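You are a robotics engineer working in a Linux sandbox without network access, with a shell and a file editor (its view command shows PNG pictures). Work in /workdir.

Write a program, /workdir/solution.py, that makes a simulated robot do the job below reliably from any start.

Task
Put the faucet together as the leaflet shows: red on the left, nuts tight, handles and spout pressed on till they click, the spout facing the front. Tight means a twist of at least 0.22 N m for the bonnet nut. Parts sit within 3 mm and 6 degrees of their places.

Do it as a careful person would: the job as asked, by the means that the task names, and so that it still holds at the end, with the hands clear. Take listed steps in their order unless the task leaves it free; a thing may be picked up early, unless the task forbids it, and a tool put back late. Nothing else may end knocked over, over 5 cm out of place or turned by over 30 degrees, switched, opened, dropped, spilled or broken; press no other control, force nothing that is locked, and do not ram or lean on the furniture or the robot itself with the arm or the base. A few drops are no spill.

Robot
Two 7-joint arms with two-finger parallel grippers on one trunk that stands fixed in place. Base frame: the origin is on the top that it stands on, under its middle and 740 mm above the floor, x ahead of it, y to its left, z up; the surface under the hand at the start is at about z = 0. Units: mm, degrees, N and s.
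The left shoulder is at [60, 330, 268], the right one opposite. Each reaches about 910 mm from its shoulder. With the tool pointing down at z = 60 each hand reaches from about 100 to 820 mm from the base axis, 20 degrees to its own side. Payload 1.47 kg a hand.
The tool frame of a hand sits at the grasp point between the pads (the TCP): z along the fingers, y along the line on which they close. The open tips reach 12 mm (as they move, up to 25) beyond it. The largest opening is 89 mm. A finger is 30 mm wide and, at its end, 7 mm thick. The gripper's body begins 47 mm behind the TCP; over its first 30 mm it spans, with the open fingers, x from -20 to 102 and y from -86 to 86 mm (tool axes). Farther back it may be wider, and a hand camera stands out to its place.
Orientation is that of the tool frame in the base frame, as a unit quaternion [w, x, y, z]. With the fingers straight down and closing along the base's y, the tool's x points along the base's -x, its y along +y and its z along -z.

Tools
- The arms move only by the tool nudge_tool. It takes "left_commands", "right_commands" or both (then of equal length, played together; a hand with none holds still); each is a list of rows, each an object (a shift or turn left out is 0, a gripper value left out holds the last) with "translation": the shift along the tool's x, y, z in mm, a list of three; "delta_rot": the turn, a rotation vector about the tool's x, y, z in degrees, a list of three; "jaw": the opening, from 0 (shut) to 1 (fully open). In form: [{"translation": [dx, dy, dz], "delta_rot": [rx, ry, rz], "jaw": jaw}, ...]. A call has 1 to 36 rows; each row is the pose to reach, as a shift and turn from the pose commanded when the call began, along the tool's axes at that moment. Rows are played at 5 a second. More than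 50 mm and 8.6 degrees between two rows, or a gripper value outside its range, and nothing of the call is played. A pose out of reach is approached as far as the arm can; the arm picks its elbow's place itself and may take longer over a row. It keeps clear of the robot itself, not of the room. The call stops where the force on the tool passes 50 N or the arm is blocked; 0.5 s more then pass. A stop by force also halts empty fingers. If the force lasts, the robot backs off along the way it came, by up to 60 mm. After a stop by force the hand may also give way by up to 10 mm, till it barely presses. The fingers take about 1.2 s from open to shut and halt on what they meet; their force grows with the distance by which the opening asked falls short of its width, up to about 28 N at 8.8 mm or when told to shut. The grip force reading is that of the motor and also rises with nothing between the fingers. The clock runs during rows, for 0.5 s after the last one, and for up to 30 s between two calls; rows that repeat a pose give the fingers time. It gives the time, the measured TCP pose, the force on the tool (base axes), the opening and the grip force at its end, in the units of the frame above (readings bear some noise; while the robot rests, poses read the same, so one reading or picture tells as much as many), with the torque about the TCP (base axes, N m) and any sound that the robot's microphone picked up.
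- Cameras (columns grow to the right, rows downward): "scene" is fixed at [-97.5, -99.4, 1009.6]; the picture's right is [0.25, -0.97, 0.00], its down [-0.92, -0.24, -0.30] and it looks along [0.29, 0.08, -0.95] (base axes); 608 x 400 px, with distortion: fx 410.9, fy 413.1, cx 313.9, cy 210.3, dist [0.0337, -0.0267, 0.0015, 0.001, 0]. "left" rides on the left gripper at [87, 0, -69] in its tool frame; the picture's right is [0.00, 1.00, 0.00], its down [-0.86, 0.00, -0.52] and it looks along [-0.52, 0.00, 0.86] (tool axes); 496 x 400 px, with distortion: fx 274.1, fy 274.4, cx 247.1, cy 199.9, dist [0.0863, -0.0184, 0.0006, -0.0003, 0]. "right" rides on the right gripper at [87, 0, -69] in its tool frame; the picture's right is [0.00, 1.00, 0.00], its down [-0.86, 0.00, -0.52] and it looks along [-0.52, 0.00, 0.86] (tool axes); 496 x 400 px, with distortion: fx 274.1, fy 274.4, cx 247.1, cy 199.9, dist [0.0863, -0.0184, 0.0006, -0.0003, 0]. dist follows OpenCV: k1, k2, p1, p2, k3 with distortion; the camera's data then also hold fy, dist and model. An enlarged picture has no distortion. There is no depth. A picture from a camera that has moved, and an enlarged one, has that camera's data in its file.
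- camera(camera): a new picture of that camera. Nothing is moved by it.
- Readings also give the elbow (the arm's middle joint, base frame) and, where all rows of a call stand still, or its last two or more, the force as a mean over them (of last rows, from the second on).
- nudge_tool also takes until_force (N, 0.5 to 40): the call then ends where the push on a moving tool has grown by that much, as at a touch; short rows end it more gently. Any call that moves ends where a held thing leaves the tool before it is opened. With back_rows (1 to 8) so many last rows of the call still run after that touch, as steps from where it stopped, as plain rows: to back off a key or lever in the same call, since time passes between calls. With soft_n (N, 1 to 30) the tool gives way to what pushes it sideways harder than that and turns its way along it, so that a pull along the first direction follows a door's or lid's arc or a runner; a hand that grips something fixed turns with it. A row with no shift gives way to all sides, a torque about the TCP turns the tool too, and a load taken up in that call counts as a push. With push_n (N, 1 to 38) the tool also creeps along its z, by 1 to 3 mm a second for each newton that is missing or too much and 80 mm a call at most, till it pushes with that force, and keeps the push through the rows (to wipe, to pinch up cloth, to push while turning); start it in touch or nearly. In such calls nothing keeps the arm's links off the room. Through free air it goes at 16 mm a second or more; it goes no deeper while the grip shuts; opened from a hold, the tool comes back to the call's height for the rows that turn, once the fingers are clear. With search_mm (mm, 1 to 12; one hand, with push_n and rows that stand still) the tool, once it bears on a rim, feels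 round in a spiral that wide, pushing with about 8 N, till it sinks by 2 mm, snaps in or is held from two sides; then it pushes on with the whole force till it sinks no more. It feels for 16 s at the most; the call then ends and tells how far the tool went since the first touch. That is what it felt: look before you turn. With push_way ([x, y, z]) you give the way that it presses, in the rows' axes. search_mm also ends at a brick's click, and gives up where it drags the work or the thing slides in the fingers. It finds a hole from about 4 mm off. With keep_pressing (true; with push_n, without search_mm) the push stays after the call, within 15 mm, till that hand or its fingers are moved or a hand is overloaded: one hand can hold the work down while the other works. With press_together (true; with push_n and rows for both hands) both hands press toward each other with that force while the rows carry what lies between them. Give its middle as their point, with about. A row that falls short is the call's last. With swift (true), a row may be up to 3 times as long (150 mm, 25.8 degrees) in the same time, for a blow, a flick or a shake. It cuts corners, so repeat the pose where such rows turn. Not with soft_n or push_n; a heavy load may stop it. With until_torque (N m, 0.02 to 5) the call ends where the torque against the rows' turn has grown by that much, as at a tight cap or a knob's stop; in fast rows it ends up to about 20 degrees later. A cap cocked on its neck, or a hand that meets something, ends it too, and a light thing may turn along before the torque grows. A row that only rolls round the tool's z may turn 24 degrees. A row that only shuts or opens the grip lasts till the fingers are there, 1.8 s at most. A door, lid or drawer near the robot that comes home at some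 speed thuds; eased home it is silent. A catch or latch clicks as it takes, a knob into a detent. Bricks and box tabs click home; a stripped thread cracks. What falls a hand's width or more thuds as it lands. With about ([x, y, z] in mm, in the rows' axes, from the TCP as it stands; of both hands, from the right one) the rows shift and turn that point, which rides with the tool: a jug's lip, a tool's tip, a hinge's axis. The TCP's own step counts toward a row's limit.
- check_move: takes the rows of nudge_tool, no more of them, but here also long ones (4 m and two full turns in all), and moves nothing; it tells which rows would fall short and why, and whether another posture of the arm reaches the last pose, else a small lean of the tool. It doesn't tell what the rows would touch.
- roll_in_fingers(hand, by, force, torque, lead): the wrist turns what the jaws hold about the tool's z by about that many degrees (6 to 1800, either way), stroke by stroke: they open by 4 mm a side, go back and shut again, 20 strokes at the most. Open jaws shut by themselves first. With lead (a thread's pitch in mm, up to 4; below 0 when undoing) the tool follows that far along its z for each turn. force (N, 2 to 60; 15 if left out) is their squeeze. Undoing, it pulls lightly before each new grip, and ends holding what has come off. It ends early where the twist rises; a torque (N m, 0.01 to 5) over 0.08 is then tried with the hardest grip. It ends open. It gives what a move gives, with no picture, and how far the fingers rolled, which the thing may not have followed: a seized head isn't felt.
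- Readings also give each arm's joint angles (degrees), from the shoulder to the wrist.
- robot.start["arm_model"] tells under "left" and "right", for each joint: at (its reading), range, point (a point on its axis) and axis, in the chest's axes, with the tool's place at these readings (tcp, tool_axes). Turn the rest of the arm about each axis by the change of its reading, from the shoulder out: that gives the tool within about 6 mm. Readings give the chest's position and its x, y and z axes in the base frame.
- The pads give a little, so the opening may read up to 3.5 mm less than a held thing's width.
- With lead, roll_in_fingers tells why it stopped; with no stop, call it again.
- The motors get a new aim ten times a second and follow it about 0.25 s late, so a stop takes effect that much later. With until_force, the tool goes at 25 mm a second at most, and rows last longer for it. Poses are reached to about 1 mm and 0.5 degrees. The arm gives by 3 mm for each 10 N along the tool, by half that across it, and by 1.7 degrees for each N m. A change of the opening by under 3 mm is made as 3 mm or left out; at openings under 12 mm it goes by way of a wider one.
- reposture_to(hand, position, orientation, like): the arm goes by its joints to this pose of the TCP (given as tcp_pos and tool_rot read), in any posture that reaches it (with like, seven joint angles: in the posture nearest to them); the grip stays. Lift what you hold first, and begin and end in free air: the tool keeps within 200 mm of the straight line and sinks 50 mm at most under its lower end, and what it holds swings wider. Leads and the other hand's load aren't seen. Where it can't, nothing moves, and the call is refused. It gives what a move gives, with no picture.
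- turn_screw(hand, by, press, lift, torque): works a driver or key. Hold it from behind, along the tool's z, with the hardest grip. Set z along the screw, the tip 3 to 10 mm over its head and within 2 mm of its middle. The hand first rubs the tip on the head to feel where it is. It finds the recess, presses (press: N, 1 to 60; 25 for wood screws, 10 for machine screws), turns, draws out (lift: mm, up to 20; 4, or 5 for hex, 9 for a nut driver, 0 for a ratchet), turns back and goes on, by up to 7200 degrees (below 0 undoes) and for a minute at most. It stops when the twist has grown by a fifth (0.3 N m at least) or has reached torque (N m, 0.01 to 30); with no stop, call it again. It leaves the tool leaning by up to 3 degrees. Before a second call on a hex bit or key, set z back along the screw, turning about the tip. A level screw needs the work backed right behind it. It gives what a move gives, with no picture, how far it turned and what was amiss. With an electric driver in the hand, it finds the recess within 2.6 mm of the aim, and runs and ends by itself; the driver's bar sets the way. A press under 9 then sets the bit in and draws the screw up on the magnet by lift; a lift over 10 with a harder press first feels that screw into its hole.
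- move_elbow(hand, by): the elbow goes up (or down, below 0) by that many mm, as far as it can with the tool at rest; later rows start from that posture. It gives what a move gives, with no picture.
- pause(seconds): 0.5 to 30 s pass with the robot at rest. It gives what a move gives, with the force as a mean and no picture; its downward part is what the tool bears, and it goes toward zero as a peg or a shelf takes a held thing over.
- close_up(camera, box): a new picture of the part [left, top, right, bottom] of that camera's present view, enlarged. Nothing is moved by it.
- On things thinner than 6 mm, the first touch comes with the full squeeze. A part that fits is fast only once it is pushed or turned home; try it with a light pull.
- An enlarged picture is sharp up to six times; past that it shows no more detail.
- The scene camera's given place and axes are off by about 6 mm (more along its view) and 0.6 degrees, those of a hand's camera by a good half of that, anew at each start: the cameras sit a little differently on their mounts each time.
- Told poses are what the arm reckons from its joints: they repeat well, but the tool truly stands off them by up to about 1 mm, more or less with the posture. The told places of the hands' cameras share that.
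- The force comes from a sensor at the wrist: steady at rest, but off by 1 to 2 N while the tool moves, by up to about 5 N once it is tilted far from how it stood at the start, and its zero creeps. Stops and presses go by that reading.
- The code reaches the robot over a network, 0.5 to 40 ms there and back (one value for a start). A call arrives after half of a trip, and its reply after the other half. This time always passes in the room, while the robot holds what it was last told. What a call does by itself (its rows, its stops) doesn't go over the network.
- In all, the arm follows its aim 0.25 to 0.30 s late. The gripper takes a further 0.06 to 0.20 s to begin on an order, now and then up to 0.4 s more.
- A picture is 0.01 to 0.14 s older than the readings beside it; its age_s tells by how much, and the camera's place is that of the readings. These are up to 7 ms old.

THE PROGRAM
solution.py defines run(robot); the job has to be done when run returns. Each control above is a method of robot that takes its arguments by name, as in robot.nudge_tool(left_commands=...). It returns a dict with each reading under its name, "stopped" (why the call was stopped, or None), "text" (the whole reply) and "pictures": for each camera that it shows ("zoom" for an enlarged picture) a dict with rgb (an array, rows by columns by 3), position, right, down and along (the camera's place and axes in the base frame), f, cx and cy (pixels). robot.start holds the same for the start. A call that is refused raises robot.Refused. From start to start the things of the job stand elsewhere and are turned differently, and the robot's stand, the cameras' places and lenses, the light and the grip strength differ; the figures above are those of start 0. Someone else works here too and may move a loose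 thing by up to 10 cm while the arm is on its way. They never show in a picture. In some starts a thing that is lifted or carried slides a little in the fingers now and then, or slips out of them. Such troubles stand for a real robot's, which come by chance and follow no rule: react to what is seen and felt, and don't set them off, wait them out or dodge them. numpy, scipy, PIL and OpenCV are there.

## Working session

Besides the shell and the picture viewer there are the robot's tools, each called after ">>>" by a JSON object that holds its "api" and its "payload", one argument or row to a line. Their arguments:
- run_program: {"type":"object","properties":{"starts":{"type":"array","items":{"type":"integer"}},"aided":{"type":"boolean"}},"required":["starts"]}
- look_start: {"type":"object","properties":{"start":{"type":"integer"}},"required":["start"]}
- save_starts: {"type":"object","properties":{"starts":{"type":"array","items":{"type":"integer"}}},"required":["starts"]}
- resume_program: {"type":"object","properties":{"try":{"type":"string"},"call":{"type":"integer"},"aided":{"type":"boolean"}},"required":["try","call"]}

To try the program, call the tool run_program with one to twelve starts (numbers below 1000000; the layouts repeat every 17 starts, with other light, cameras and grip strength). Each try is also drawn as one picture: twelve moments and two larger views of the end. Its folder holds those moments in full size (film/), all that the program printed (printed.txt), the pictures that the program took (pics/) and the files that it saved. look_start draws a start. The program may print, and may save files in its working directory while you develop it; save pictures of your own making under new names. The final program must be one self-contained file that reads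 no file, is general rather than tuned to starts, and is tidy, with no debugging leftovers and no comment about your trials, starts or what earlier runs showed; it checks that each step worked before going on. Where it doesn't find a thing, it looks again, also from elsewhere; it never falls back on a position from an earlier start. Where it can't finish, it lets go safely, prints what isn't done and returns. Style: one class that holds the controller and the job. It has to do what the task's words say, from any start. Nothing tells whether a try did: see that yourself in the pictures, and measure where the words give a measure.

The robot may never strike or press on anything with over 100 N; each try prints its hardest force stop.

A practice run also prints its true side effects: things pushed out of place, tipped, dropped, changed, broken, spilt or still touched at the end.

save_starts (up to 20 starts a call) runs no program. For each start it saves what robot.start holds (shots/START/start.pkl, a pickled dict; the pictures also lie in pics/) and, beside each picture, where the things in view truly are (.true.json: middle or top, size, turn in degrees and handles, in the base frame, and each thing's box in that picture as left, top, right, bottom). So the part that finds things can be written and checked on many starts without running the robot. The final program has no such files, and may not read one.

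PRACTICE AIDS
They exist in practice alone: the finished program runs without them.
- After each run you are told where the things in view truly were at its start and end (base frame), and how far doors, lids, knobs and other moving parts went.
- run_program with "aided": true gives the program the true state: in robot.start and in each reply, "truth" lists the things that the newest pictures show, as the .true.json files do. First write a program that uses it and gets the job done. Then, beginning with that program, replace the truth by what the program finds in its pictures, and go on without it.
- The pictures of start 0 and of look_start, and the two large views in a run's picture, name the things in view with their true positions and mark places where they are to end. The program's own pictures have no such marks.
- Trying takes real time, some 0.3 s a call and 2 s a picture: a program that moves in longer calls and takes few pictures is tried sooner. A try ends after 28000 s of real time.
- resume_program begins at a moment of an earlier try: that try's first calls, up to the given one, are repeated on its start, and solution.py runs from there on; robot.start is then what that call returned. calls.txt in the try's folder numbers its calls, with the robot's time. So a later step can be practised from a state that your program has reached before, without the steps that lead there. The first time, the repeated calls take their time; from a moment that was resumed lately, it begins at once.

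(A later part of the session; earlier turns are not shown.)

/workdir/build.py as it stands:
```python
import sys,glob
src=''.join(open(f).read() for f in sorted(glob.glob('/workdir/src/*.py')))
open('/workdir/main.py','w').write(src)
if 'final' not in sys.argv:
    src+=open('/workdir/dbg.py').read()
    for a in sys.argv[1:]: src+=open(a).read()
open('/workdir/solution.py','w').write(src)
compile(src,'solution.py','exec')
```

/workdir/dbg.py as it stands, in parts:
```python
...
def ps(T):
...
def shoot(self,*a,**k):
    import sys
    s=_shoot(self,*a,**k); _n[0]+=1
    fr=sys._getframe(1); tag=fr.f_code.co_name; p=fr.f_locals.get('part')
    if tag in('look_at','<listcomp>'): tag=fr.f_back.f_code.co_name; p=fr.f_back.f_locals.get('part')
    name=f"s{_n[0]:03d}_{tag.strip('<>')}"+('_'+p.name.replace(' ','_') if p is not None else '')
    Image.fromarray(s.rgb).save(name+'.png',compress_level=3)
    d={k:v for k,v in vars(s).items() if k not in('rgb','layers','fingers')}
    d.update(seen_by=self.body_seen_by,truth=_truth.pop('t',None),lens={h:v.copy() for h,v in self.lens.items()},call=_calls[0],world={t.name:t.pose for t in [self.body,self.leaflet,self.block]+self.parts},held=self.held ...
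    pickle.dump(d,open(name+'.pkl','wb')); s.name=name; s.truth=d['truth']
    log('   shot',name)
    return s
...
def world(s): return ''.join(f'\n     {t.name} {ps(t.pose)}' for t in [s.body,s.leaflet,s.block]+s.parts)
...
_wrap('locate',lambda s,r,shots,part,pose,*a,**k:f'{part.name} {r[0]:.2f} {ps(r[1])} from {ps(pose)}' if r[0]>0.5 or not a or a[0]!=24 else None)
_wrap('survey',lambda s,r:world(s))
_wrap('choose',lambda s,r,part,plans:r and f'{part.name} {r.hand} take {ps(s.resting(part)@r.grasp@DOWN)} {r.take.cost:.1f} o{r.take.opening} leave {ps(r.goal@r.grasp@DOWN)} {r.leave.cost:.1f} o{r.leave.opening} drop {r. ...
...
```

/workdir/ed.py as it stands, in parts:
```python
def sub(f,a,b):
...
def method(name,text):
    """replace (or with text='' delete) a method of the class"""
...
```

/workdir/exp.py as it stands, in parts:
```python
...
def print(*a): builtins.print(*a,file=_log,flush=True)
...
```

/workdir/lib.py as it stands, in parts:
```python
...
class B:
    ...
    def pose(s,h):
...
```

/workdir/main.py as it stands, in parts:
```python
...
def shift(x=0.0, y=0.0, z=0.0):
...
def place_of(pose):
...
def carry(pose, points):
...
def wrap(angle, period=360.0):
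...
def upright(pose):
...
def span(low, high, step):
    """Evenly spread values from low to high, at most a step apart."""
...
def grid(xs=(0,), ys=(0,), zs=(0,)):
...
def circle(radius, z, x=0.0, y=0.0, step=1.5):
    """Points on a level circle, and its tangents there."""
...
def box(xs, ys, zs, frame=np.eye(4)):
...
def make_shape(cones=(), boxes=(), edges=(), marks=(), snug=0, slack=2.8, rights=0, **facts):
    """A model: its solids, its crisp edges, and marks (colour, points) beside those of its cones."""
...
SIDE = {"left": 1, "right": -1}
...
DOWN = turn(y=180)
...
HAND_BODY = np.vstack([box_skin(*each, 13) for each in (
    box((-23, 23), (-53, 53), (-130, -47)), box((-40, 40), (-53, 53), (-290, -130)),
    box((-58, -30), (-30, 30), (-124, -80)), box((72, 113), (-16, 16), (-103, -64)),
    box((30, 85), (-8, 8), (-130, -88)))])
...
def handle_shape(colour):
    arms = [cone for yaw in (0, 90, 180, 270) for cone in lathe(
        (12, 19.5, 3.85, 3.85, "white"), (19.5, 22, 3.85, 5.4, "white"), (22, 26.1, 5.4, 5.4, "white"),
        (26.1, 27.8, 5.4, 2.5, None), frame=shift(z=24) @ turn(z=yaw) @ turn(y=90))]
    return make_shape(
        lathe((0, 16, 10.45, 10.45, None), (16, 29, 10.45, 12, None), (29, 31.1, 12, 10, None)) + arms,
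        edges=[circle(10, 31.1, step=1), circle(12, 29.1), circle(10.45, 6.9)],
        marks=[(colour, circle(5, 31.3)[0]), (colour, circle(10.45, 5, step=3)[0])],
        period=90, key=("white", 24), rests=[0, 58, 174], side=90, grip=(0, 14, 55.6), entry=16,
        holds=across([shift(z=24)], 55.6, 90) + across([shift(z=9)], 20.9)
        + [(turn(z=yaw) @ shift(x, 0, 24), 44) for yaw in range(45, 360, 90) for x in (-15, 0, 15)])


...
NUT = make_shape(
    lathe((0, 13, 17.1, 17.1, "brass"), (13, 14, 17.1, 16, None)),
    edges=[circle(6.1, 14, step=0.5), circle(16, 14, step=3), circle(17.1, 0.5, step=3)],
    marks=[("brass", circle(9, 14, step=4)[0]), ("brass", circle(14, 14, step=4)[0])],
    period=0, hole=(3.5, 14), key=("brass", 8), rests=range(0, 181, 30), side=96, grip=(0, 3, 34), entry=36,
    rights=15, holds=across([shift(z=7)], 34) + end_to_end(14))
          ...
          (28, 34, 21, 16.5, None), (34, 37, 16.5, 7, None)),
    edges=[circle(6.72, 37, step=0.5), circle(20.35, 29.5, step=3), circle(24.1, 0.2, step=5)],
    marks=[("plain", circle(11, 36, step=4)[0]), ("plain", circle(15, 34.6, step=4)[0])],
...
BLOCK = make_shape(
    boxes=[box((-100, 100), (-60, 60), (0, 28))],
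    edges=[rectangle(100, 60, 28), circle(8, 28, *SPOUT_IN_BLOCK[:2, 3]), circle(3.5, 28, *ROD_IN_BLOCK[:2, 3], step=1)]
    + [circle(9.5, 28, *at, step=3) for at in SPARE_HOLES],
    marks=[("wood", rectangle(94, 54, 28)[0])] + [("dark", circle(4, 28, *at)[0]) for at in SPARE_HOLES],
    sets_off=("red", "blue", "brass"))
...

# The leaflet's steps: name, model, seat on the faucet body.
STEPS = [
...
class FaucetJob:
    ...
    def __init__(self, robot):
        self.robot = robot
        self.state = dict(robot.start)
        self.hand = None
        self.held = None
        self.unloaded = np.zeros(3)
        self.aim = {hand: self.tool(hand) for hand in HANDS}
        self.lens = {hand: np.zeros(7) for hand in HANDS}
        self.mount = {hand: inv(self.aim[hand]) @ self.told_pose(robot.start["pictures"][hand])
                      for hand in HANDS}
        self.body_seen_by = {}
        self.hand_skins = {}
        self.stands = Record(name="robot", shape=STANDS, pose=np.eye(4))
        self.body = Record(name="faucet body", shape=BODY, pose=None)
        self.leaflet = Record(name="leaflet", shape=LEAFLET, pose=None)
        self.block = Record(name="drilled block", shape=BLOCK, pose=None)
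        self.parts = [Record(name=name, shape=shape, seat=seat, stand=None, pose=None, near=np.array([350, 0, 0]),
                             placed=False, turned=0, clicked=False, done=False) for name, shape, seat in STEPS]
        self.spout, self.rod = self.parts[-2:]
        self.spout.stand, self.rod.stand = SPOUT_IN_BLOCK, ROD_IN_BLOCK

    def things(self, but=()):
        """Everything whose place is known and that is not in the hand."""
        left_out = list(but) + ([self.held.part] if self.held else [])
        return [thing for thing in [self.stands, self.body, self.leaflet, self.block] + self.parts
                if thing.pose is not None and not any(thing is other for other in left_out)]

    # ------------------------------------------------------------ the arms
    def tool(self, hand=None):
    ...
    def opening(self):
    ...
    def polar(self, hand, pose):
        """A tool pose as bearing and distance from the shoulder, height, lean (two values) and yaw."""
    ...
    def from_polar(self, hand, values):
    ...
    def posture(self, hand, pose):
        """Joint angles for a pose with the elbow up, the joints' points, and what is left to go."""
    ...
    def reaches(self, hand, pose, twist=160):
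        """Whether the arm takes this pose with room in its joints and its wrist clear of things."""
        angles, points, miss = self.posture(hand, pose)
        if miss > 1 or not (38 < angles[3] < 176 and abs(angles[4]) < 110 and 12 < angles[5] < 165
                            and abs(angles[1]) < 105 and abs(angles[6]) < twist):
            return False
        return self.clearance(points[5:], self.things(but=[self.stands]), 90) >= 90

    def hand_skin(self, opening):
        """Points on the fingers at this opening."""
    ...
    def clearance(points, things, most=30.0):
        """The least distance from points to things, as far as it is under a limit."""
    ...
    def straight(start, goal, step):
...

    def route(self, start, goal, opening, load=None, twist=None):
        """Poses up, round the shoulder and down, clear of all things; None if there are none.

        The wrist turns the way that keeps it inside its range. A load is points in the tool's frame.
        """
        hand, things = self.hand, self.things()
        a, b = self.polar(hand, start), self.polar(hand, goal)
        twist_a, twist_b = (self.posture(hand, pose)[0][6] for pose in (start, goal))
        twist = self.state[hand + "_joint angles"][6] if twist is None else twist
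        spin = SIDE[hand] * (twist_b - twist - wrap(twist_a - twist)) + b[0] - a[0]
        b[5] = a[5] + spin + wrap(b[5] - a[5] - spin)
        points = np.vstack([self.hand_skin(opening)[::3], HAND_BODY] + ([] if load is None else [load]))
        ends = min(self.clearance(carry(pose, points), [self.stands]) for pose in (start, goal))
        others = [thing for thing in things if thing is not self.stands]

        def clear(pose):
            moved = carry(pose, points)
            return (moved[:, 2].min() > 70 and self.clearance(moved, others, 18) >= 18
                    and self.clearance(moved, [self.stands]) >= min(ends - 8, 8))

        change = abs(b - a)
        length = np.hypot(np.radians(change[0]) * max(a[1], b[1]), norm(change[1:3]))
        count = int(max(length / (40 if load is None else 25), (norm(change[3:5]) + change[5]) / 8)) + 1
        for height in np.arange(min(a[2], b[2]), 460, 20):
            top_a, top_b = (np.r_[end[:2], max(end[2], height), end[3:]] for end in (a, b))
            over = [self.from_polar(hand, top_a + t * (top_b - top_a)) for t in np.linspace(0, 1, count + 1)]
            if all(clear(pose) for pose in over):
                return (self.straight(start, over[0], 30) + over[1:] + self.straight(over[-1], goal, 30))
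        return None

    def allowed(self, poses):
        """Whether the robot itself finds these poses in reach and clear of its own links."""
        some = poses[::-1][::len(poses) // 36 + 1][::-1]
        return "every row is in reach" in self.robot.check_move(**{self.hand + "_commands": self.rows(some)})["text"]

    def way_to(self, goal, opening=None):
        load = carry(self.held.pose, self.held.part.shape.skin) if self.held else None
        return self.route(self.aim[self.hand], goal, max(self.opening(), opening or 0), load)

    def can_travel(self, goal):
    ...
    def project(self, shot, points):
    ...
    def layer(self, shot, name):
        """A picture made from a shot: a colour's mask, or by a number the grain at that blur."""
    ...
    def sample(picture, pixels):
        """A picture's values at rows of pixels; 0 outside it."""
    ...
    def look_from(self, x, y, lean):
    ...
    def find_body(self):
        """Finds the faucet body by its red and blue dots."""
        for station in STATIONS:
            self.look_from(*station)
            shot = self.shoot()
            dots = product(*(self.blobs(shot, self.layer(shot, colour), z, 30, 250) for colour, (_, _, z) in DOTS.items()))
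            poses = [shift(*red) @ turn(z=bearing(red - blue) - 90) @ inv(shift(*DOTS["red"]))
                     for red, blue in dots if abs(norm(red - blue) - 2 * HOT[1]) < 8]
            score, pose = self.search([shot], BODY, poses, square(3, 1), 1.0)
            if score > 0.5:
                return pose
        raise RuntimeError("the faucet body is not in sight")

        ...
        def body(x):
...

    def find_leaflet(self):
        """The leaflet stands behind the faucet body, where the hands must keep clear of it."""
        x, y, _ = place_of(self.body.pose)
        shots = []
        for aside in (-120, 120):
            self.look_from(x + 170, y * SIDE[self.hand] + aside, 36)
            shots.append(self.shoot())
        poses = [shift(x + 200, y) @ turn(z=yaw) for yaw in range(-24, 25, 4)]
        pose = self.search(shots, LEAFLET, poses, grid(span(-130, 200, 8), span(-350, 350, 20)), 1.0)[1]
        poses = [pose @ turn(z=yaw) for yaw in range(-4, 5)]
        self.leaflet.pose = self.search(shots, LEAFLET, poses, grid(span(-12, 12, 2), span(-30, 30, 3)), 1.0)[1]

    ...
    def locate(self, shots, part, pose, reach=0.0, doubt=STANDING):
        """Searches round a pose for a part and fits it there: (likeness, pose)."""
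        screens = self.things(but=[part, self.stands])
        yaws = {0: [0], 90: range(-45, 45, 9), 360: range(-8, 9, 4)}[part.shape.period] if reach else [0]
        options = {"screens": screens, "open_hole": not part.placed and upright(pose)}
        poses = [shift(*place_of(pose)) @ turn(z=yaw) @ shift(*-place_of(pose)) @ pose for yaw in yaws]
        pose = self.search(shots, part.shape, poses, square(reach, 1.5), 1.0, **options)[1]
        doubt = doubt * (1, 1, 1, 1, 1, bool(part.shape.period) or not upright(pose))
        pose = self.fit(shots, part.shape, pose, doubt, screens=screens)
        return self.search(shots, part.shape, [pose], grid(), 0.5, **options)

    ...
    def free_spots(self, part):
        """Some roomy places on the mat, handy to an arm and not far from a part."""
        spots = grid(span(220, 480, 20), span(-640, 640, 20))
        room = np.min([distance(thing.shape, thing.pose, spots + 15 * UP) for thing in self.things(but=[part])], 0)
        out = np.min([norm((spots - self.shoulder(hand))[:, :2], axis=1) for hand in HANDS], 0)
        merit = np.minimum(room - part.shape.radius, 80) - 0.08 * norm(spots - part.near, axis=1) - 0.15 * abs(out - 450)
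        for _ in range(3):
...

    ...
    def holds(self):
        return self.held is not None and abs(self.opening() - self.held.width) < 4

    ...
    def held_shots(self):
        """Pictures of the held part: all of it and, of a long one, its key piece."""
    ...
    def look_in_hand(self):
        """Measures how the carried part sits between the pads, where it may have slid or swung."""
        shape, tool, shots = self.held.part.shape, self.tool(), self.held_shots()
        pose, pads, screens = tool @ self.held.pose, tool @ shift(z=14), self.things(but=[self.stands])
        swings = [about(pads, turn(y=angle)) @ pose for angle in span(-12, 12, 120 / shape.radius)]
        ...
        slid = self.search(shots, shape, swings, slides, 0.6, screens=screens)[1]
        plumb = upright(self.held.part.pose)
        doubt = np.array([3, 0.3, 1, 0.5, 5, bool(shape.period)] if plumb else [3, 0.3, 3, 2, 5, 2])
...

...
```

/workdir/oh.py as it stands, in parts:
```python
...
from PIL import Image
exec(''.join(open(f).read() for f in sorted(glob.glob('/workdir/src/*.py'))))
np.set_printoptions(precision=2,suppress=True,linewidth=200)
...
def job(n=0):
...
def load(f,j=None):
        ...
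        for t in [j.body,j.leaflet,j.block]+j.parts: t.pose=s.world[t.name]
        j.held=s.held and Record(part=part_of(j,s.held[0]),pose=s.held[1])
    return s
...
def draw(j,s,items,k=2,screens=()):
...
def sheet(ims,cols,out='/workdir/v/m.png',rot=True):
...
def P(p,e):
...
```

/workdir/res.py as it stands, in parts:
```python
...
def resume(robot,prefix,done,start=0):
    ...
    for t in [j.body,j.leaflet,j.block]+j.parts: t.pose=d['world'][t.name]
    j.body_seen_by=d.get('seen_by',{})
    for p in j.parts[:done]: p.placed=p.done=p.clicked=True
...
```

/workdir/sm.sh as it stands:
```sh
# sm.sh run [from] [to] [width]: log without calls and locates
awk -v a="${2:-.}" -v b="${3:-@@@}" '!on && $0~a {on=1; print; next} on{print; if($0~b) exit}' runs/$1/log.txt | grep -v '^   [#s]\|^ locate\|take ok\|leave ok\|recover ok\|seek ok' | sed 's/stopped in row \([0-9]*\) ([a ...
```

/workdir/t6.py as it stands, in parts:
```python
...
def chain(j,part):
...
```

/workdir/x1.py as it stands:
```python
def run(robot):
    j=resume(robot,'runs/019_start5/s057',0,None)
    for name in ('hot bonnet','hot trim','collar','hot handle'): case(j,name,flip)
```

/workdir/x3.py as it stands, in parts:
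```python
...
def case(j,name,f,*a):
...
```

View /workdir/runs/023_start5/film.png

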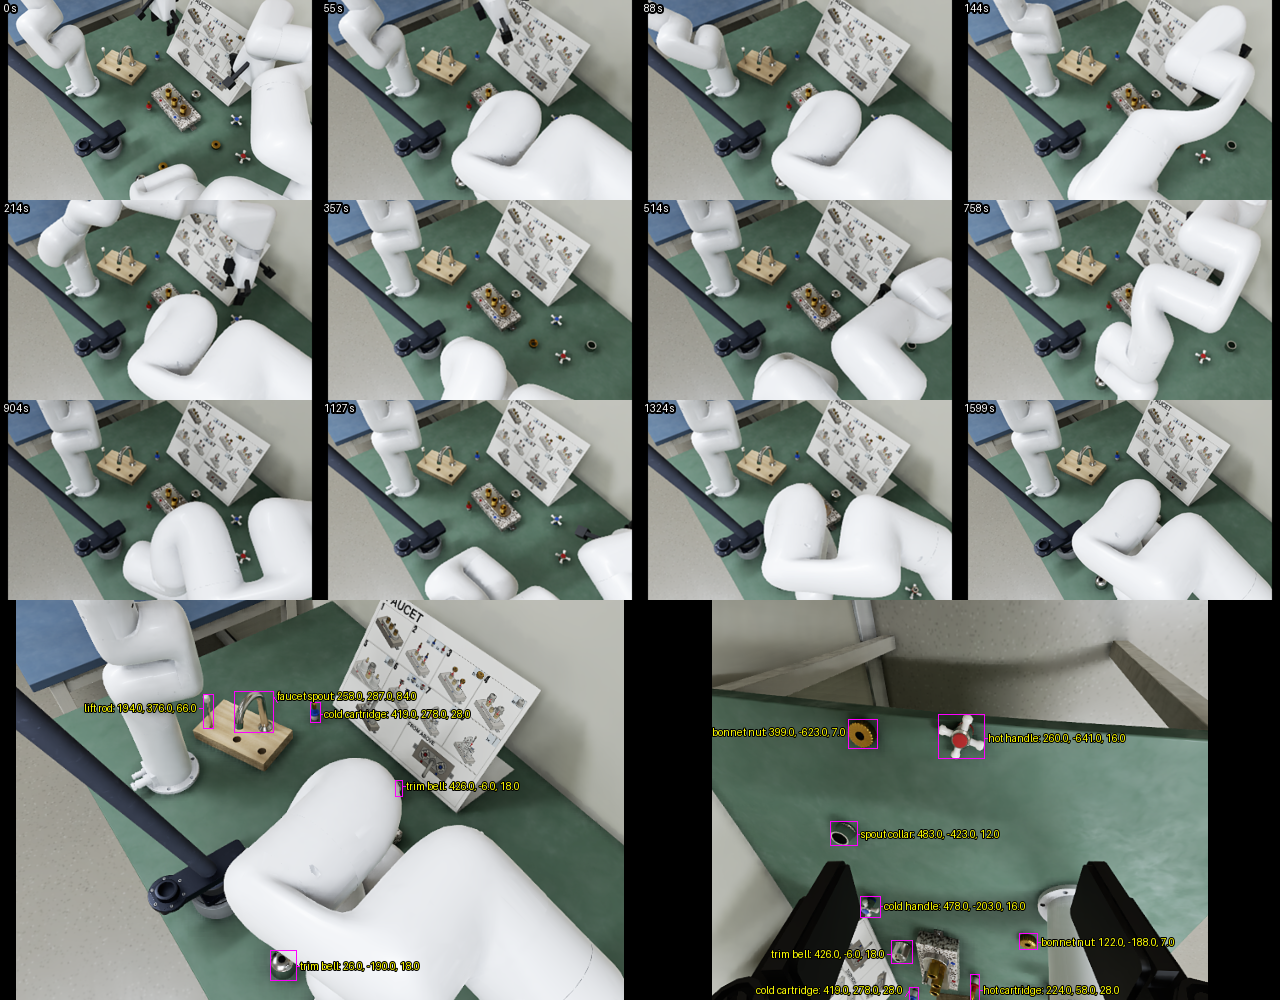

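```bash
cd /workdir && cat > t9.py <<'E'
from oh import *
j=job(); ims=[]
for f in ('s023','s034','s019','s020'):
    s=load('runs/023_start5/'+f,j); ims.append(draw(j,s,[(NUT,P([337.8,-223.6,14],[180,0,0]))],1)); print(s.name)
sheet(ims,2)
E
python3 t9.py
```

```text
runs/023_start5/s023_look_again_hot_bonnet_nut
runs/023_start5/s034_look_again_hot_bonnet_nut
runs/023_start5/s019_examine_hot_bonnet_nut
runs/023_start5/s020_examine_hot_bonnet_nut
```

View /workdir/v/m.png

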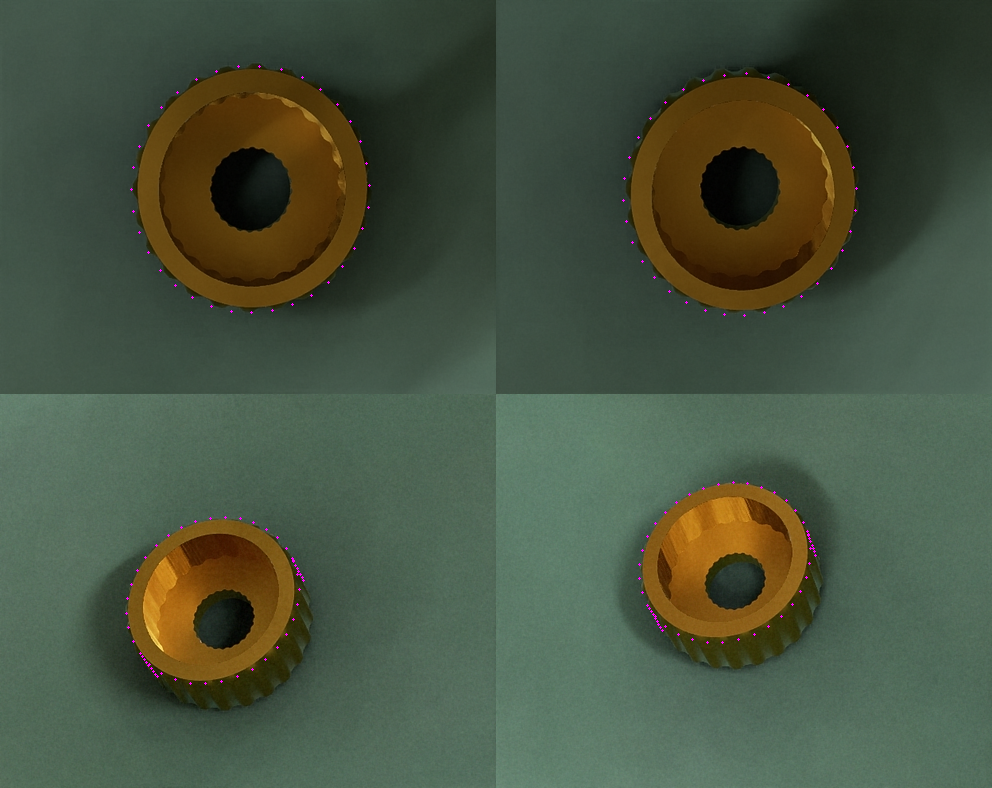

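```bash
cd /workdir; cat > t9.py <<'E'
from oh import *
j=job(); ims=[]
pts=grid(span(-200,1000,10),span(-1100,1100,10)).reshape(221,-1,3)
for r in ('019_start1','019_start2','017_start3','019_start4','019_start5','019_start6','021_start7','017_start8','022_start9','022_start11','022_start13'):
    v=0;n=0
    for f in sorted(glob.glob(f'runs/{r}/s0[0-6]*_glance.pkl')+glob.glob(f'runs/{r}/s0[0-6]*_find_leaflet.pkl'))[:10]:
        s=load(f,j); px=j.project(s,pts)[0]; m=j.layer(s,'mat')
        v=v+j.sample(m,px); n=n+j.sample(m*0+1,px)
    ok=v>0.9
    ok2=cv2.morphologyEx(ok.astype(np.uint8),cv2.MORPH_OPEN,np.ones((7,7)))>0
    print(r,pts[ok2].min(0)[:2],pts[ok2].max(0)[:2],'body',j.body.pose[:2,3],'leaf',j.leaflet.pose[:2,3])
    im=np.dstack([(n>0)*90,ok*165+(n>0)*90,(n>0)*90]).astype(np.uint8).transpose(1,0,2)
    ims.append(cv2.resize(im,None,fx=1.5,fy=1.5))
sheet(ims,4)
E
python3 t9.py
```

```text
019_start1 [ -60. -790.] [780. 500.] body [ 369.1  -149.78] leaf [ 575.11 -140.04]
019_start2 [ -50. -840.] [780. 450.] body [ 370.09 -200.07] leaf [ 565.95 -299.86]
017_start3 [ -50. -590.] [690. 690.] body [370.25  50.43] leaf [548. -75.]
019_start4 [-100. -640.] [730. 640.] body [320.16  -0.27] leaf [515.69  70.5 ]
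019_start5 [-100. -640.] [730. 640.] body [319.48  -0.22] leaf [495.56  81.81]
019_start6 [ -50. -590.] [780. 690.] body [369.74  49.99] leaf [563.63  26.19]
021_start7 [ -50. -820.] [780. 400.] body [ 370.09 -250.54] leaf [ 560.02 -359.63]
017_start8 [ -50. -690.] [690. 600.] body [370.03 -49.83] leaf [472.  58.]
022_start9 [ -50. -790.] [780. 500.] body [ 369.18 -150.1 ] leaf [537.6  -48.85]
022_start11 [ -50. -590.] [780. 700.] body [370.08  50.04] leaf [518.54  49.41]
022_start13 [-100. -540.] [730. 750.] body [320.1  100.91] leaf [500.03 170.14]
```

View /workdir/v/m.png

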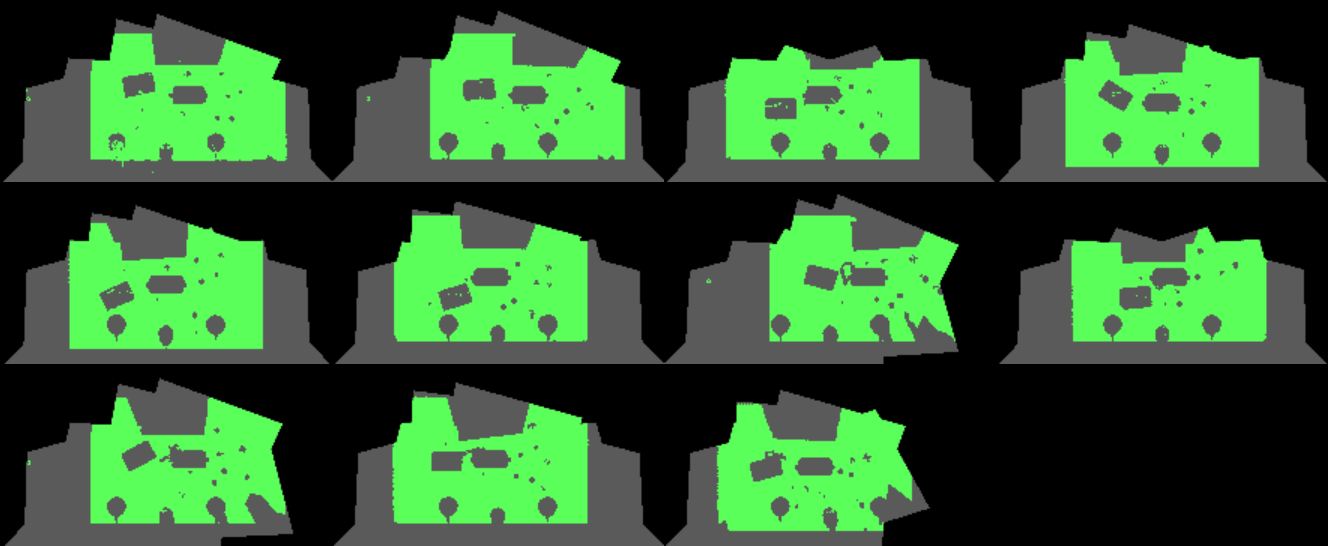

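```bash
cd /workdir && python3 - <<'E'
from ed import *
import re,glob
sub('a','''# The leaflet's steps''','''WALL = make_shape(boxes=[box((0, 25), (-1000, 1000), (0, 900))])

# The leaflet's steps''')
sub('a','''circle(17.1, 0.5, step=3)],
    marks=[("brass", circle(9, 14, step=4)[0]), ("brass", circle(14, 14, step=4)[0])],''','''circle(17.1, 0.5, step=3), circle(13.2, 0)],
    marks=[("brass", circle(radius, z, step=4)[0]) for radius, z in ((9, 14), (14, 14), (14.5, 0))],''')
sub('a','circle(24.1, 0.2, step=5)],','circle(24.1, 0.2, step=5), circle(18.1, 0)],')
sub('a','circle(12, 29.1), circle(10.45, 6.9)],','circle(12, 29.1), circle(10.45, 6.9), circle(5.5, 0)],')
sub('b','''        self.block = Record(name="drilled block", shape=BLOCK, pose=None)
''','''        self.block = Record(name="drilled block", shape=BLOCK, pose=None)
        self.wall = Record(name="wall", shape=WALL, pose=None)
        self.bench = None
''')
sub('b','''[self.stands, self.body, self.leaflet, self.block] + self.parts
                if thing.pose is not None and not any(thing is other for other in left_out)]
''','''[self.stands, self.wall, self.body, self.leaflet, self.block] + self.parts
                if thing.pose is not None and not any(thing is other for other in left_out)]

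    def screens(self, part):
        """The things that may hide a part from a camera."""
        return self.things(but=[part, self.stands, self.wall])
''')
for f in glob.glob('src/[d-f]*.py'):
    s=open(f).read()
    s=s.replace('self.things(but=[part, self.stands])','self.screens(part)').replace('self.things(but=[self.stands])','self.screens(part)')
    open(f,'w').write(s)
sub('f','''        shape, tool, shots = self.held.part.shape, self.tool(), self.held_shots()
''','''        part, shape, tool, shots = self.held.part, self.held.part.shape, self.tool(), self.held_shots()
''')
sub('f','plumb = upright(self.held.part.pose)','plumb = upright(part.pose)')
sub('f','abs(self.opening() - self.held.width) < 4','0.6 * self.held.width < self.opening() < self.held.width + 4')
method('route','''
    def route(self, start, goal, opening, load=None, twist=None):
        """Poses up, round the shoulder and down, clear of all things; None if there are none.

        The wrist turns the way that keeps it inside its range. A load is points in the tool's frame.
        """
        hand, others = self.hand, self.things(but=[self.stands])
        a, b = self.polar(hand, start), self.polar(hand, goal)
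        twist_a, twist_b = (self.posture(hand, pose)[0][6] for pose in (start, goal))
        twist = self.state[hand + "_joint angles"][6] if twist is None else twist
        spin = SIDE[hand] * (twist_b - twist - wrap(twist_a - twist)) + b[0] - a[0]
        b[5] = a[5] + spin + wrap(b[5] - a[5] - spin)
        points = np.vstack([self.hand_skin(opening)[::3], HAND_BODY] + ([] if load is None else [load]))
        ends = min(self.clearance(carry(pose, points), [self.stands]) for pose in (start, goal))

        def leg(first, last):
            change = abs(last - first)
            length = np.hypot(np.radians(change[0]) * max(first[1], last[1]), norm(change[1:3]))
            rows = max(length / (40 if load is None else 25), (norm(change[3:5]) + change[5]) / 8, 1)
            return [self.from_polar(hand, first + t * (last - first)) for t in span(0, 1, 1 / rows)]

        def clear(pose):
            moved = carry(pose, points)
            return (moved[:, 2].min() > 70 and self.clearance(moved, others, 18) >= 18
                    and self.clearance(moved, [self.stands]) >= min(ends - 8, 8))

        def arm_clear(pose):
            angles, joints, miss = self.posture(hand, pose)
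            return miss < 1 and angles[3] > 30 and self.clearance(joints[5:], others, 80) >= 80

        for drawn_in, height in product((None, 480, 380), np.arange(min(a[2], b[2]), 460, 20)):
            corners = [np.r_[end[:2], max(end[2], height), end[3:]] for end in (a, b)]
            if drawn_in:
                corners[1:1] = [np.r_[end[0], min(end[1], drawn_in), end[2], 0, 0, end[5]] for end in corners]
            over = [pose for pair in zip(corners, corners[1:]) for pose in leg(*pair)]
            if all(map(clear, over)) and all(map(arm_clear, over[::2])):
                return self.straight(start, over[0], 30) + over[1:] + self.straight(over[-1], goal, 30)
        return None
''')
sub('d','''        """The leaflet stands behind the faucet body, where the hands must keep clear of it."""
        x, y, _ = place_of(self.body.pose)
        shots = []
        for aside in (-120, 120):
            self.look_from(x + 170, y * SIDE[self.hand] + aside, 36)
            shots.append(self.shoot())
''','''        """The leaflet stands behind the faucet body, and a wall behind the bench: the arms keep clear of both."""
        x, y, _ = place_of(self.body.pose)
        shots = []
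        for aside in (-120, 120):
            self.look_from(x + 170, y * SIDE[self.hand] + aside, 36)
            shots.append(self.shoot())
            self.note_bench(shots[-1])
        self.wall.pose = shift(self.bench[1, 0])
''')
sub('d','''    def find_leaflet(self):''','''    def note_bench(self, shot):
        """Widens the bench's bounds to the mat that a shot shows."""
        points = grid(span(-200, 1000, 10), span(-1000, 1000, 10)).reshape(201, -1, 3)
        mat = self.sample(self.layer(shot, "mat"), self.project(shot, points)[0])
        points = np.vstack([points[cv2.morphologyEx(mat, cv2.MORPH_OPEN, np.ones((7, 7))) > 0.9], self.bench])
        self.bench = np.array([points.min(0), points.max(0)])

    def find_leaflet(self):''')
sub('b','self.bench = None','self.bench = np.zeros((2, 3))')
sub('d','''        shot = self.shoot()
        for thing in [self.block]''','''        shot = self.shoot()
        self.note_bench(shot)
        for thing in [self.block]''')
sub('e','''        spots = grid(span(220, 480, 20), span(-640, 640, 20))
''','''        margin = part.shape.radius + 90
        spots = grid(span(160, 500, 20), span(self.bench[0, 1] + margin, self.bench[1, 1] - margin, 20))
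''')
sub('dbg.py','world={t.name:t.pose for t in [self.body,','bench=self.bench,world={t.name:t.pose for t in [self.body,')
sub('dbg.py',"lambda s,r:world(s))","lambda s,r:str(s.bench.ravel())+world(s))")
sub('oh.py','''        j.held=s.held and''','''        if j.body.pose is not None:
            j.bench=getattr(s,'bench',place_of(j.body.pose)+[[-420,-640,0],[410,640,0]]); j.wall.pose=shift(j.bench[1,0])
        j.held=s.held and''')
sub('res.py','''    j.body_seen_by=''','''    j.bench=d.get('bench',place_of(j.body.pose)+[[-420,-640,0],[410,640,0]]); j.wall.pose=shift(j.bench[1,0])
    j.body_seen_by=''')
E
cat > t9.py <<'E'
from t7 import *
from t6 import chain
j=job()
load('runs/023_start5/s034',j)
print(j.chain('left',np.array([1,36,9,57,28,110,-67.]))[1], j.bench)
a=P([347.3,-213.7,132.8],[-3.7,56.9,41.1])@DOWN
t=time.time(); r=j.route(a,j.from_polar('left',(75,440,340,0,0,225)),89,None,-123); print(time.time()-t,len(r)); print([ps(p@DOWN) for p in r[::8]])
for f,pose in (('11/s079',P([429.8,636.5,18.2],[-94.4,-1.5,125.9])),('13/s070',P([371.7,285.0,20.0],[96.7,-25.0,152.3]))):
    load('runs/022_start'+f,j); p=j.spout; p.pose=pose; p.near=place_of(pose)
    print(f,list(j.free_spots(p))); chain(j,p)
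E
python3 t9.py
```

```text
Traceback (most recent call last):
  File "<stdin>", line 11, in <module>
  File "/workdir/ed.py", line 3, in sub
    s=open(f).read(); assert s.count(a)==1,(f,a,s.count(a)); open(f,'w').write(s.replace(a,b))
                             ^^^^^^^^^^^^^
AssertionError: ('/workdir/src/b_move.py', '        self.block = Record(name="drilled block", shape=BLOCK, pose=None)\n', 0)
Traceback (most recent call last):
  File "/workdir/t9.py", line 5, in <module>
    print(j.chain('left',np.array([1,36,9,57,28,110,-67.]))[1], j.bench)
                                                                ^^^^^^^
AttributeError: 'FaucetJob' object has no attribute 'bench'
```

```bash
cd /workdir && cat >> ed.py <<'E'
def S(a,b):
    """replace a unique text anywhere in src; only warns"""
    import glob
    hits=[f for f in glob.glob('/workdir/src/*.py') for _ in range(open(f).read().count(a))]
    if len(hits)!=1: print('!!! NOT DONE',len(hits),a[:80]); return
    sub(hits[0],a,b)
E
python3 - <<'E'
from ed import *
import re,glob
S('''        self.block = Record(name="drilled block", shape=BLOCK, pose=None)
''','''        self.block = Record(name="drilled block", shape=BLOCK, pose=None)
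        self.wall = Record(name="wall", shape=WALL, pose=None)
        self.bench = np.zeros((2, 3))
''')
S('''[self.stands, self.body, self.leaflet, self.block] + self.parts
                if thing.pose is not None and not any(thing is other for other in left_out)]
''','''[self.stands, self.wall, self.body, self.leaflet, self.block] + self.parts
                if thing.pose is not None and not any(thing is other for other in left_out)]

    def screens(self, part):
        """The things that may hide a part from a camera."""
        return self.things(but=[part, self.stands, self.wall])
''')
for f in glob.glob('src/[d-f]*.py'):
    s=open(f).read()
    s=s.replace('self.things(but=[part, self.stands])','self.screens(part)').replace('self.things(but=[self.stands])','self.screens(part)')
    open(f,'w').write(s)
S('''        shape, tool, shots = self.held.part.shape, self.tool(), self.held_shots()
''','''        part, shape, tool, shots = self.held.part, self.held.part.shape, self.tool(), self.held_shots()
''')
S('plumb = upright(self.held.part.pose)','plumb = upright(part.pose)')
S('abs(self.opening() - self.held.width) < 4','0.6 * self.held.width < self.opening() < self.held.width + 4')
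method('route','''
    def route(self, start, goal, opening, load=None, twist=None):
        """Poses up, round the shoulder and down, clear of all things; None if there are none.

        The wrist turns the way that keeps it inside its range. A load is points in the tool's frame.
        """
        hand, others = self.hand, self.things(but=[self.stands])
        a, b = self.polar(hand, start), self.polar(hand, goal)
        twist_a, twist_b = (self.posture(hand, pose)[0][6] for pose in (start, goal))
        twist = self.state[hand + "_joint angles"][6] if twist is None else twist
        spin = SIDE[hand] * (twist_b - twist - wrap(twist_a - twist)) + b[0] - a[0]
        b[5] = a[5] + spin + wrap(b[5] - a[5] - spin)
        points = np.vstack([self.hand_skin(opening)[::3], HAND_BODY] + ([] if load is None else [load]))
        ends = min(self.clearance(carry(pose, points), [self.stands]) for pose in (start, goal))

        def leg(first, last):
            change = abs(last - first)
            length = np.hypot(np.radians(change[0]) * max(first[1], last[1]), norm(change[1:3]))
            rows = max(length / (40 if load is None else 25), (norm(change[3:5]) + change[5]) / 8, 1)
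            return [self.from_polar(hand, first + t * (last - first)) for t in span(0, 1, 1 / rows)]

        def clear(pose):
            moved = carry(pose, points)
            return (moved[:, 2].min() > 70 and self.clearance(moved, others, 18) >= 18
                    and self.clearance(moved, [self.stands]) >= min(ends - 8, 8))

        def arm_clear(pose):
            angles, joints, miss = self.posture(hand, pose)
            return miss < 1 and angles[3] > 30 and self.clearance(joints[5:], others, 80) >= 80

        for drawn_in, height in product((None, 480, 380), np.arange(min(a[2], b[2]), 460, 20)):
            corners = [np.r_[end[:2], max(end[2], height), end[3:]] for end in (a, b)]
            if drawn_in:
                corners[1:1] = [np.r_[end[0], min(end[1], drawn_in), end[2], 0, 0, end[5]] for end in corners]
            over = [pose for pair in zip(corners, corners[1:]) for pose in leg(*pair)]
            if all(map(clear, over)) and all(map(arm_clear, over[::2])):
                return self.straight(start, over[0], 30) + over[1:] + self.straight(over[-1], goal, 30)
        return None
''')
S('''        """The leaflet stands behind the faucet body, where the hands must keep clear of it."""
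        x, y, _ = place_of(self.body.pose)
        shots = []
        for aside in (-120, 120):
            self.look_from(x + 170, y * SIDE[self.hand] + aside, 36)
            shots.append(self.shoot())
''','''        """The leaflet stands behind the faucet body, and a wall behind the bench: the arms keep clear of both."""
        x, y, _ = place_of(self.body.pose)
        shots = []
        for aside in (-120, 120):
            self.look_from(x + 170, y * SIDE[self.hand] + aside, 36)
            shots.append(self.shoot())
            self.note_bench(shots[-1])
        self.wall.pose = shift(self.bench[1, 0])
''')
S('''    def find_leaflet(self):''','''    def note_bench(self, shot):
        """Widens the bench's bounds to the mat that a shot shows."""
        points = grid(span(-200, 1000, 10), span(-1000, 1000, 10)).reshape(201, -1, 3)
        mat = self.sample(self.layer(shot, "mat"), self.project(shot, points)[0])
        points = np.vstack([points[cv2.morphologyEx(mat, cv2.MORPH_OPEN, np.ones((7, 7))) > 0.9], self.bench])
        self.bench = np.array([points.min(0), points.max(0)])

    def find_leaflet(self):''')
S('''        shot = self.shoot()
        for thing in [self.block]''','''        shot = self.shoot()
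        self.note_bench(shot)
        for thing in [self.block]''')
sub('dbg.py','world={t.name:t.pose for t in [self.body,','bench=self.bench,world={t.name:t.pose for t in [self.body,')
sub('dbg.py',"lambda s,r:world(s))","lambda s,r:str(s.bench.ravel())+world(s))")
sub('oh.py','''        j.held=s.held and''','''        if j.body.pose is not None:
            j.bench=getattr(s,'bench',place_of(j.body.pose)+[[-420,-640,0],[410,640,0]]); j.wall.pose=shift(j.bench[1,0])
        j.held=s.held and''')
sub('res.py','''    j.body_seen_by=''','''    j.bench=d.get('bench',place_of(j.body.pose)+[[-420,-640,0],[410,640,0]]); j.wall.pose=shift(j.bench[1,0])
    j.body_seen_by=''')
E
python3 t9.py
```

```text
[[ 59.7  330.   268.1 ]
 [ 59.7  330.   268.1 ]
 [231.91 326.96 505.18]
 [273.75 318.08 474.71]
 [616.7  273.75 535.9 ]
 [616.7  273.75 535.9 ]
 [640.44 205.15 436.37]] [[-100.44 -640.19    0.  ]
 [ 729.56  639.81    0.  ]]
0.4438610076904297 43
['[347.3,-213.7,132.8][-3.7,56.9,41.1]', '[284.1,-94.3,132.8][0.0,-0.0,43.1]', '[466.8,93.8,181.1][0.0,-0.0,85.5]', '[516.8,381.6,236.4][0.0,-0.0,134.1]', '[388.3,636.5,291.7][0.0,-0.0,-177.4]', '[173.6,755.0,340.0][0.0,0.0,-135.0]']
11/s079 [array([400., 620.,   0.]), array([240., 640.,   0.]), array([ 480., -480.,    0.])]
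   spout 0 None 5.6
   spout 94 left take [370.9,593.4,30.7][-1.5,-5.6,-144.0] 4.1 o39.6 leave [515.4,536.9,32.1][-0.0,-6.0,-72.0] 0.9 o39.6 pad [ 0.    6.4  76.13] weak 4.0 11.0
   spout 0 left take [516.3,534.2,30.7][-0.0,44.0,-72.0] 15.6 o39.6 leave [400.7,289.9,79.8][-0.0,-50.0,130.2] 12.3 o39.6 pad [ 0.    2.12 58.86] weak 4.6 7.3
13/s070 [array([480., 640.,   0.]), array([ 480., -420.,    0.]), array([ 440., -580.,    0.])]
   spout 0 left take [420.5,380.6,31.4][17.7,54.9,78.7] 34.5 o31.6 leave [372.7,401.0,110.4][0.0,-40.0,-169.7] 8.3 o39.6 pad [ 1.85  6.9  86.4 ] weak 8.7 4.7
```

```bash
cd /workdir && python3 - <<'E'
from ed import *
S('''        spots = grid(span(220, 480, 20), span(-640, 640, 20))
''','''        margin = part.shape.radius + 90
        spots = grid(span(160, 500, 20), span(self.bench[0, 1] + margin, self.bench[1, 1] - margin, 20))
''')
S("(-53, 53), (-290, -130))","(-53, 53), (-305, -130))")
E
cat > x1.py <<'E'
def run(robot):
    j=resume(robot,'runs/019_start5/s057',0,None)
    case(j,'rod',drop,(0,-20,10))
    case(j,'lift rod',drop,(60,-60,30))
    j.parts[6].name='collar'
    case(j,'spout',drop,(0,-20,10))
    case(j,'cold cart',drop,(-30,-70,0))
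    for name in ('hot trim','hot bonnet'): case(j,name,flip)
E
python3 build.py res.py x3.py x1.py
```

```text
(no output)
```

>>> {"api": "resume_program", "payload": {
  "try": "019_start5",
  "call": 89,
  "aided": true
}}

```text
start 5: the program crashed; ended at 2714 s after 1798 calls; force stops 0; side effects: none; picture: runs/024_start5/film.png
truly, at the start (base frame, mm): hot cartridge middle [224.0, 58.0, 28.0], turned 104.0 degrees; trim bell middle [425.0, -8.0, 18.0], turned -170.0 degrees; cold cartridge middle [419.0, 278.0, 28.0], turned 7.0 degrees; trim bell middle [26.0, -190.0, 18.0], turned 107.0 degrees; spout collar middle [509.0, -361.0, 12.0], turned -164.0 degrees; lift rod middle [194.0, 376.0, 66.0], turned -66.0 degrees; bonnet nut middle [342.0, -234.0, 7.0], turned -89.0 degrees; hot handle middle [384.0, -332.0, 16.0], turned -150.0 degrees; bonnet nut middle [122.0, -188.0, 7.0], turned 133.0 degrees; cold handle middle [478.0, -203.0, 16.0], turned -90.0 degrees; faucet spout middle [258.0, 287.0, 84.0], turned -66.0 degrees; leaflet middle [592.0, 89.0, 133.0], turned -86.0 degrees; drilled block middle [247.0, 326.0, 14.0], turned -66.0 degrees
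truly, at the end (base frame, mm): hot cartridge middle [224.0, 58.0, 28.0], turned 104.0 degrees; trim bell middle [462.0, 531.0, 23.0], turned -150.0 degrees; cold cartridge middle [500.0, 412.0, 28.0], turned -29.0 degrees; trim bell middle [26.0, -190.0, 18.0], turned 107.0 degrees; lift rod middle [220.0, 333.0, 33.0], turned 16.0 degrees; bonnet nut middle [122.0, -188.0, 7.0], turned 133.0 degrees; cold handle middle [478.0, -203.0, 16.0], turned -90.0 degrees; faucet spout middle [258.0, 287.0, 84.0], turned -65.0 degrees
oin(f'{a:.2f}{ps(DOWN@g)}' for a,g in zip(*s.scores)))
rod True [192.2,377.8,6.1][3.7,5.3,-163.3] 335
lift rod: the hand met something on its way down
lift rod: a move ended early: out of reach
lift rod: a move ended early: out of reach
lift rod: a move ended early: out of reach
lift rod: a move ended early: out of reach
lift rod: a move ended early: out of reach
lift rod: a move ended early: out of reach
lift rod: a move ended early: out of reach
lift rod False None 390
spout True [296.1,299.7,5.0][1.4,1.1,-156.1] 43
cold cart True [499.9,411.8,0.2][0.0,0.2,1.1] 670
hot trim bell: neither hand can get at it
hot trim bell: neither hand can get at it
hot trim bell: neither hand can get at it
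hot trim bell: neither hand can get at it
hot trim bell: neither hand can get at it
hot trim bell: neither hand can get at it
Traceback (most recent call last):
  File "solution.py", line 1720, in run
    for name in ('hot trim','hot bonnet'): case(j,name,flip)
                                           ~~~~^^^^^^^^^^^^^
  File "solution.py", line 1712, in case
    print(name,j.attempt(j.make_ready,part),ps(part.pose),round(time.time()-t))
               ~~~~~~~~~^^^^^^^^^^^^^^^^^^^
  File "solution.py", line 1584, in attempt
    step(thing)
    ~~~~^^^^^^^
  File "solution.py", line 1559, in make_ready
    self.stand_up(part, most)
    ~~~~~~~~~~~~~^^^^^^^^^^^^
  File "solution.py", line 1651, in g
    try: r=f(self,*a,**k)
           ~^^^^^^^^^^^^^
  File "solution.py", line 1440, in stand_up
    plan = self.choose(part, (plan for plan in plans if plan.cost < limit))
  File "solution.py", line 1651, in g
    try: r=f(self,*a,**k)
           ~^^^^^^^^^^^^^
  File "solution.py", line 1205, in choose
    if there and on and self.allowed(there + on[:4]) and self.allowed(there + on):
                        ~~~~~~~~~~~~^^^^^^^^^^^^^^^^
  File "solution.py", line 574, in allowed
    return "every row is in reach" in self.robot.check_move(**{self.hand + "_commands": self.rows(some)})["text"]
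                                      ~~~~~~~~~~~~~~~~~~~~~^^^^^^^^^^^^^^^^^^^^^^^^^^^^^^^^^^^^^^^^^^^^^^
  File "solution.py", line 1618, in g
    if time.time()-_t0>CAP: raise KeyError('time cap')
                            ^^^^^^^^^^^^^^^^^^^^^^^^^^
KeyError: 'time cap'
```

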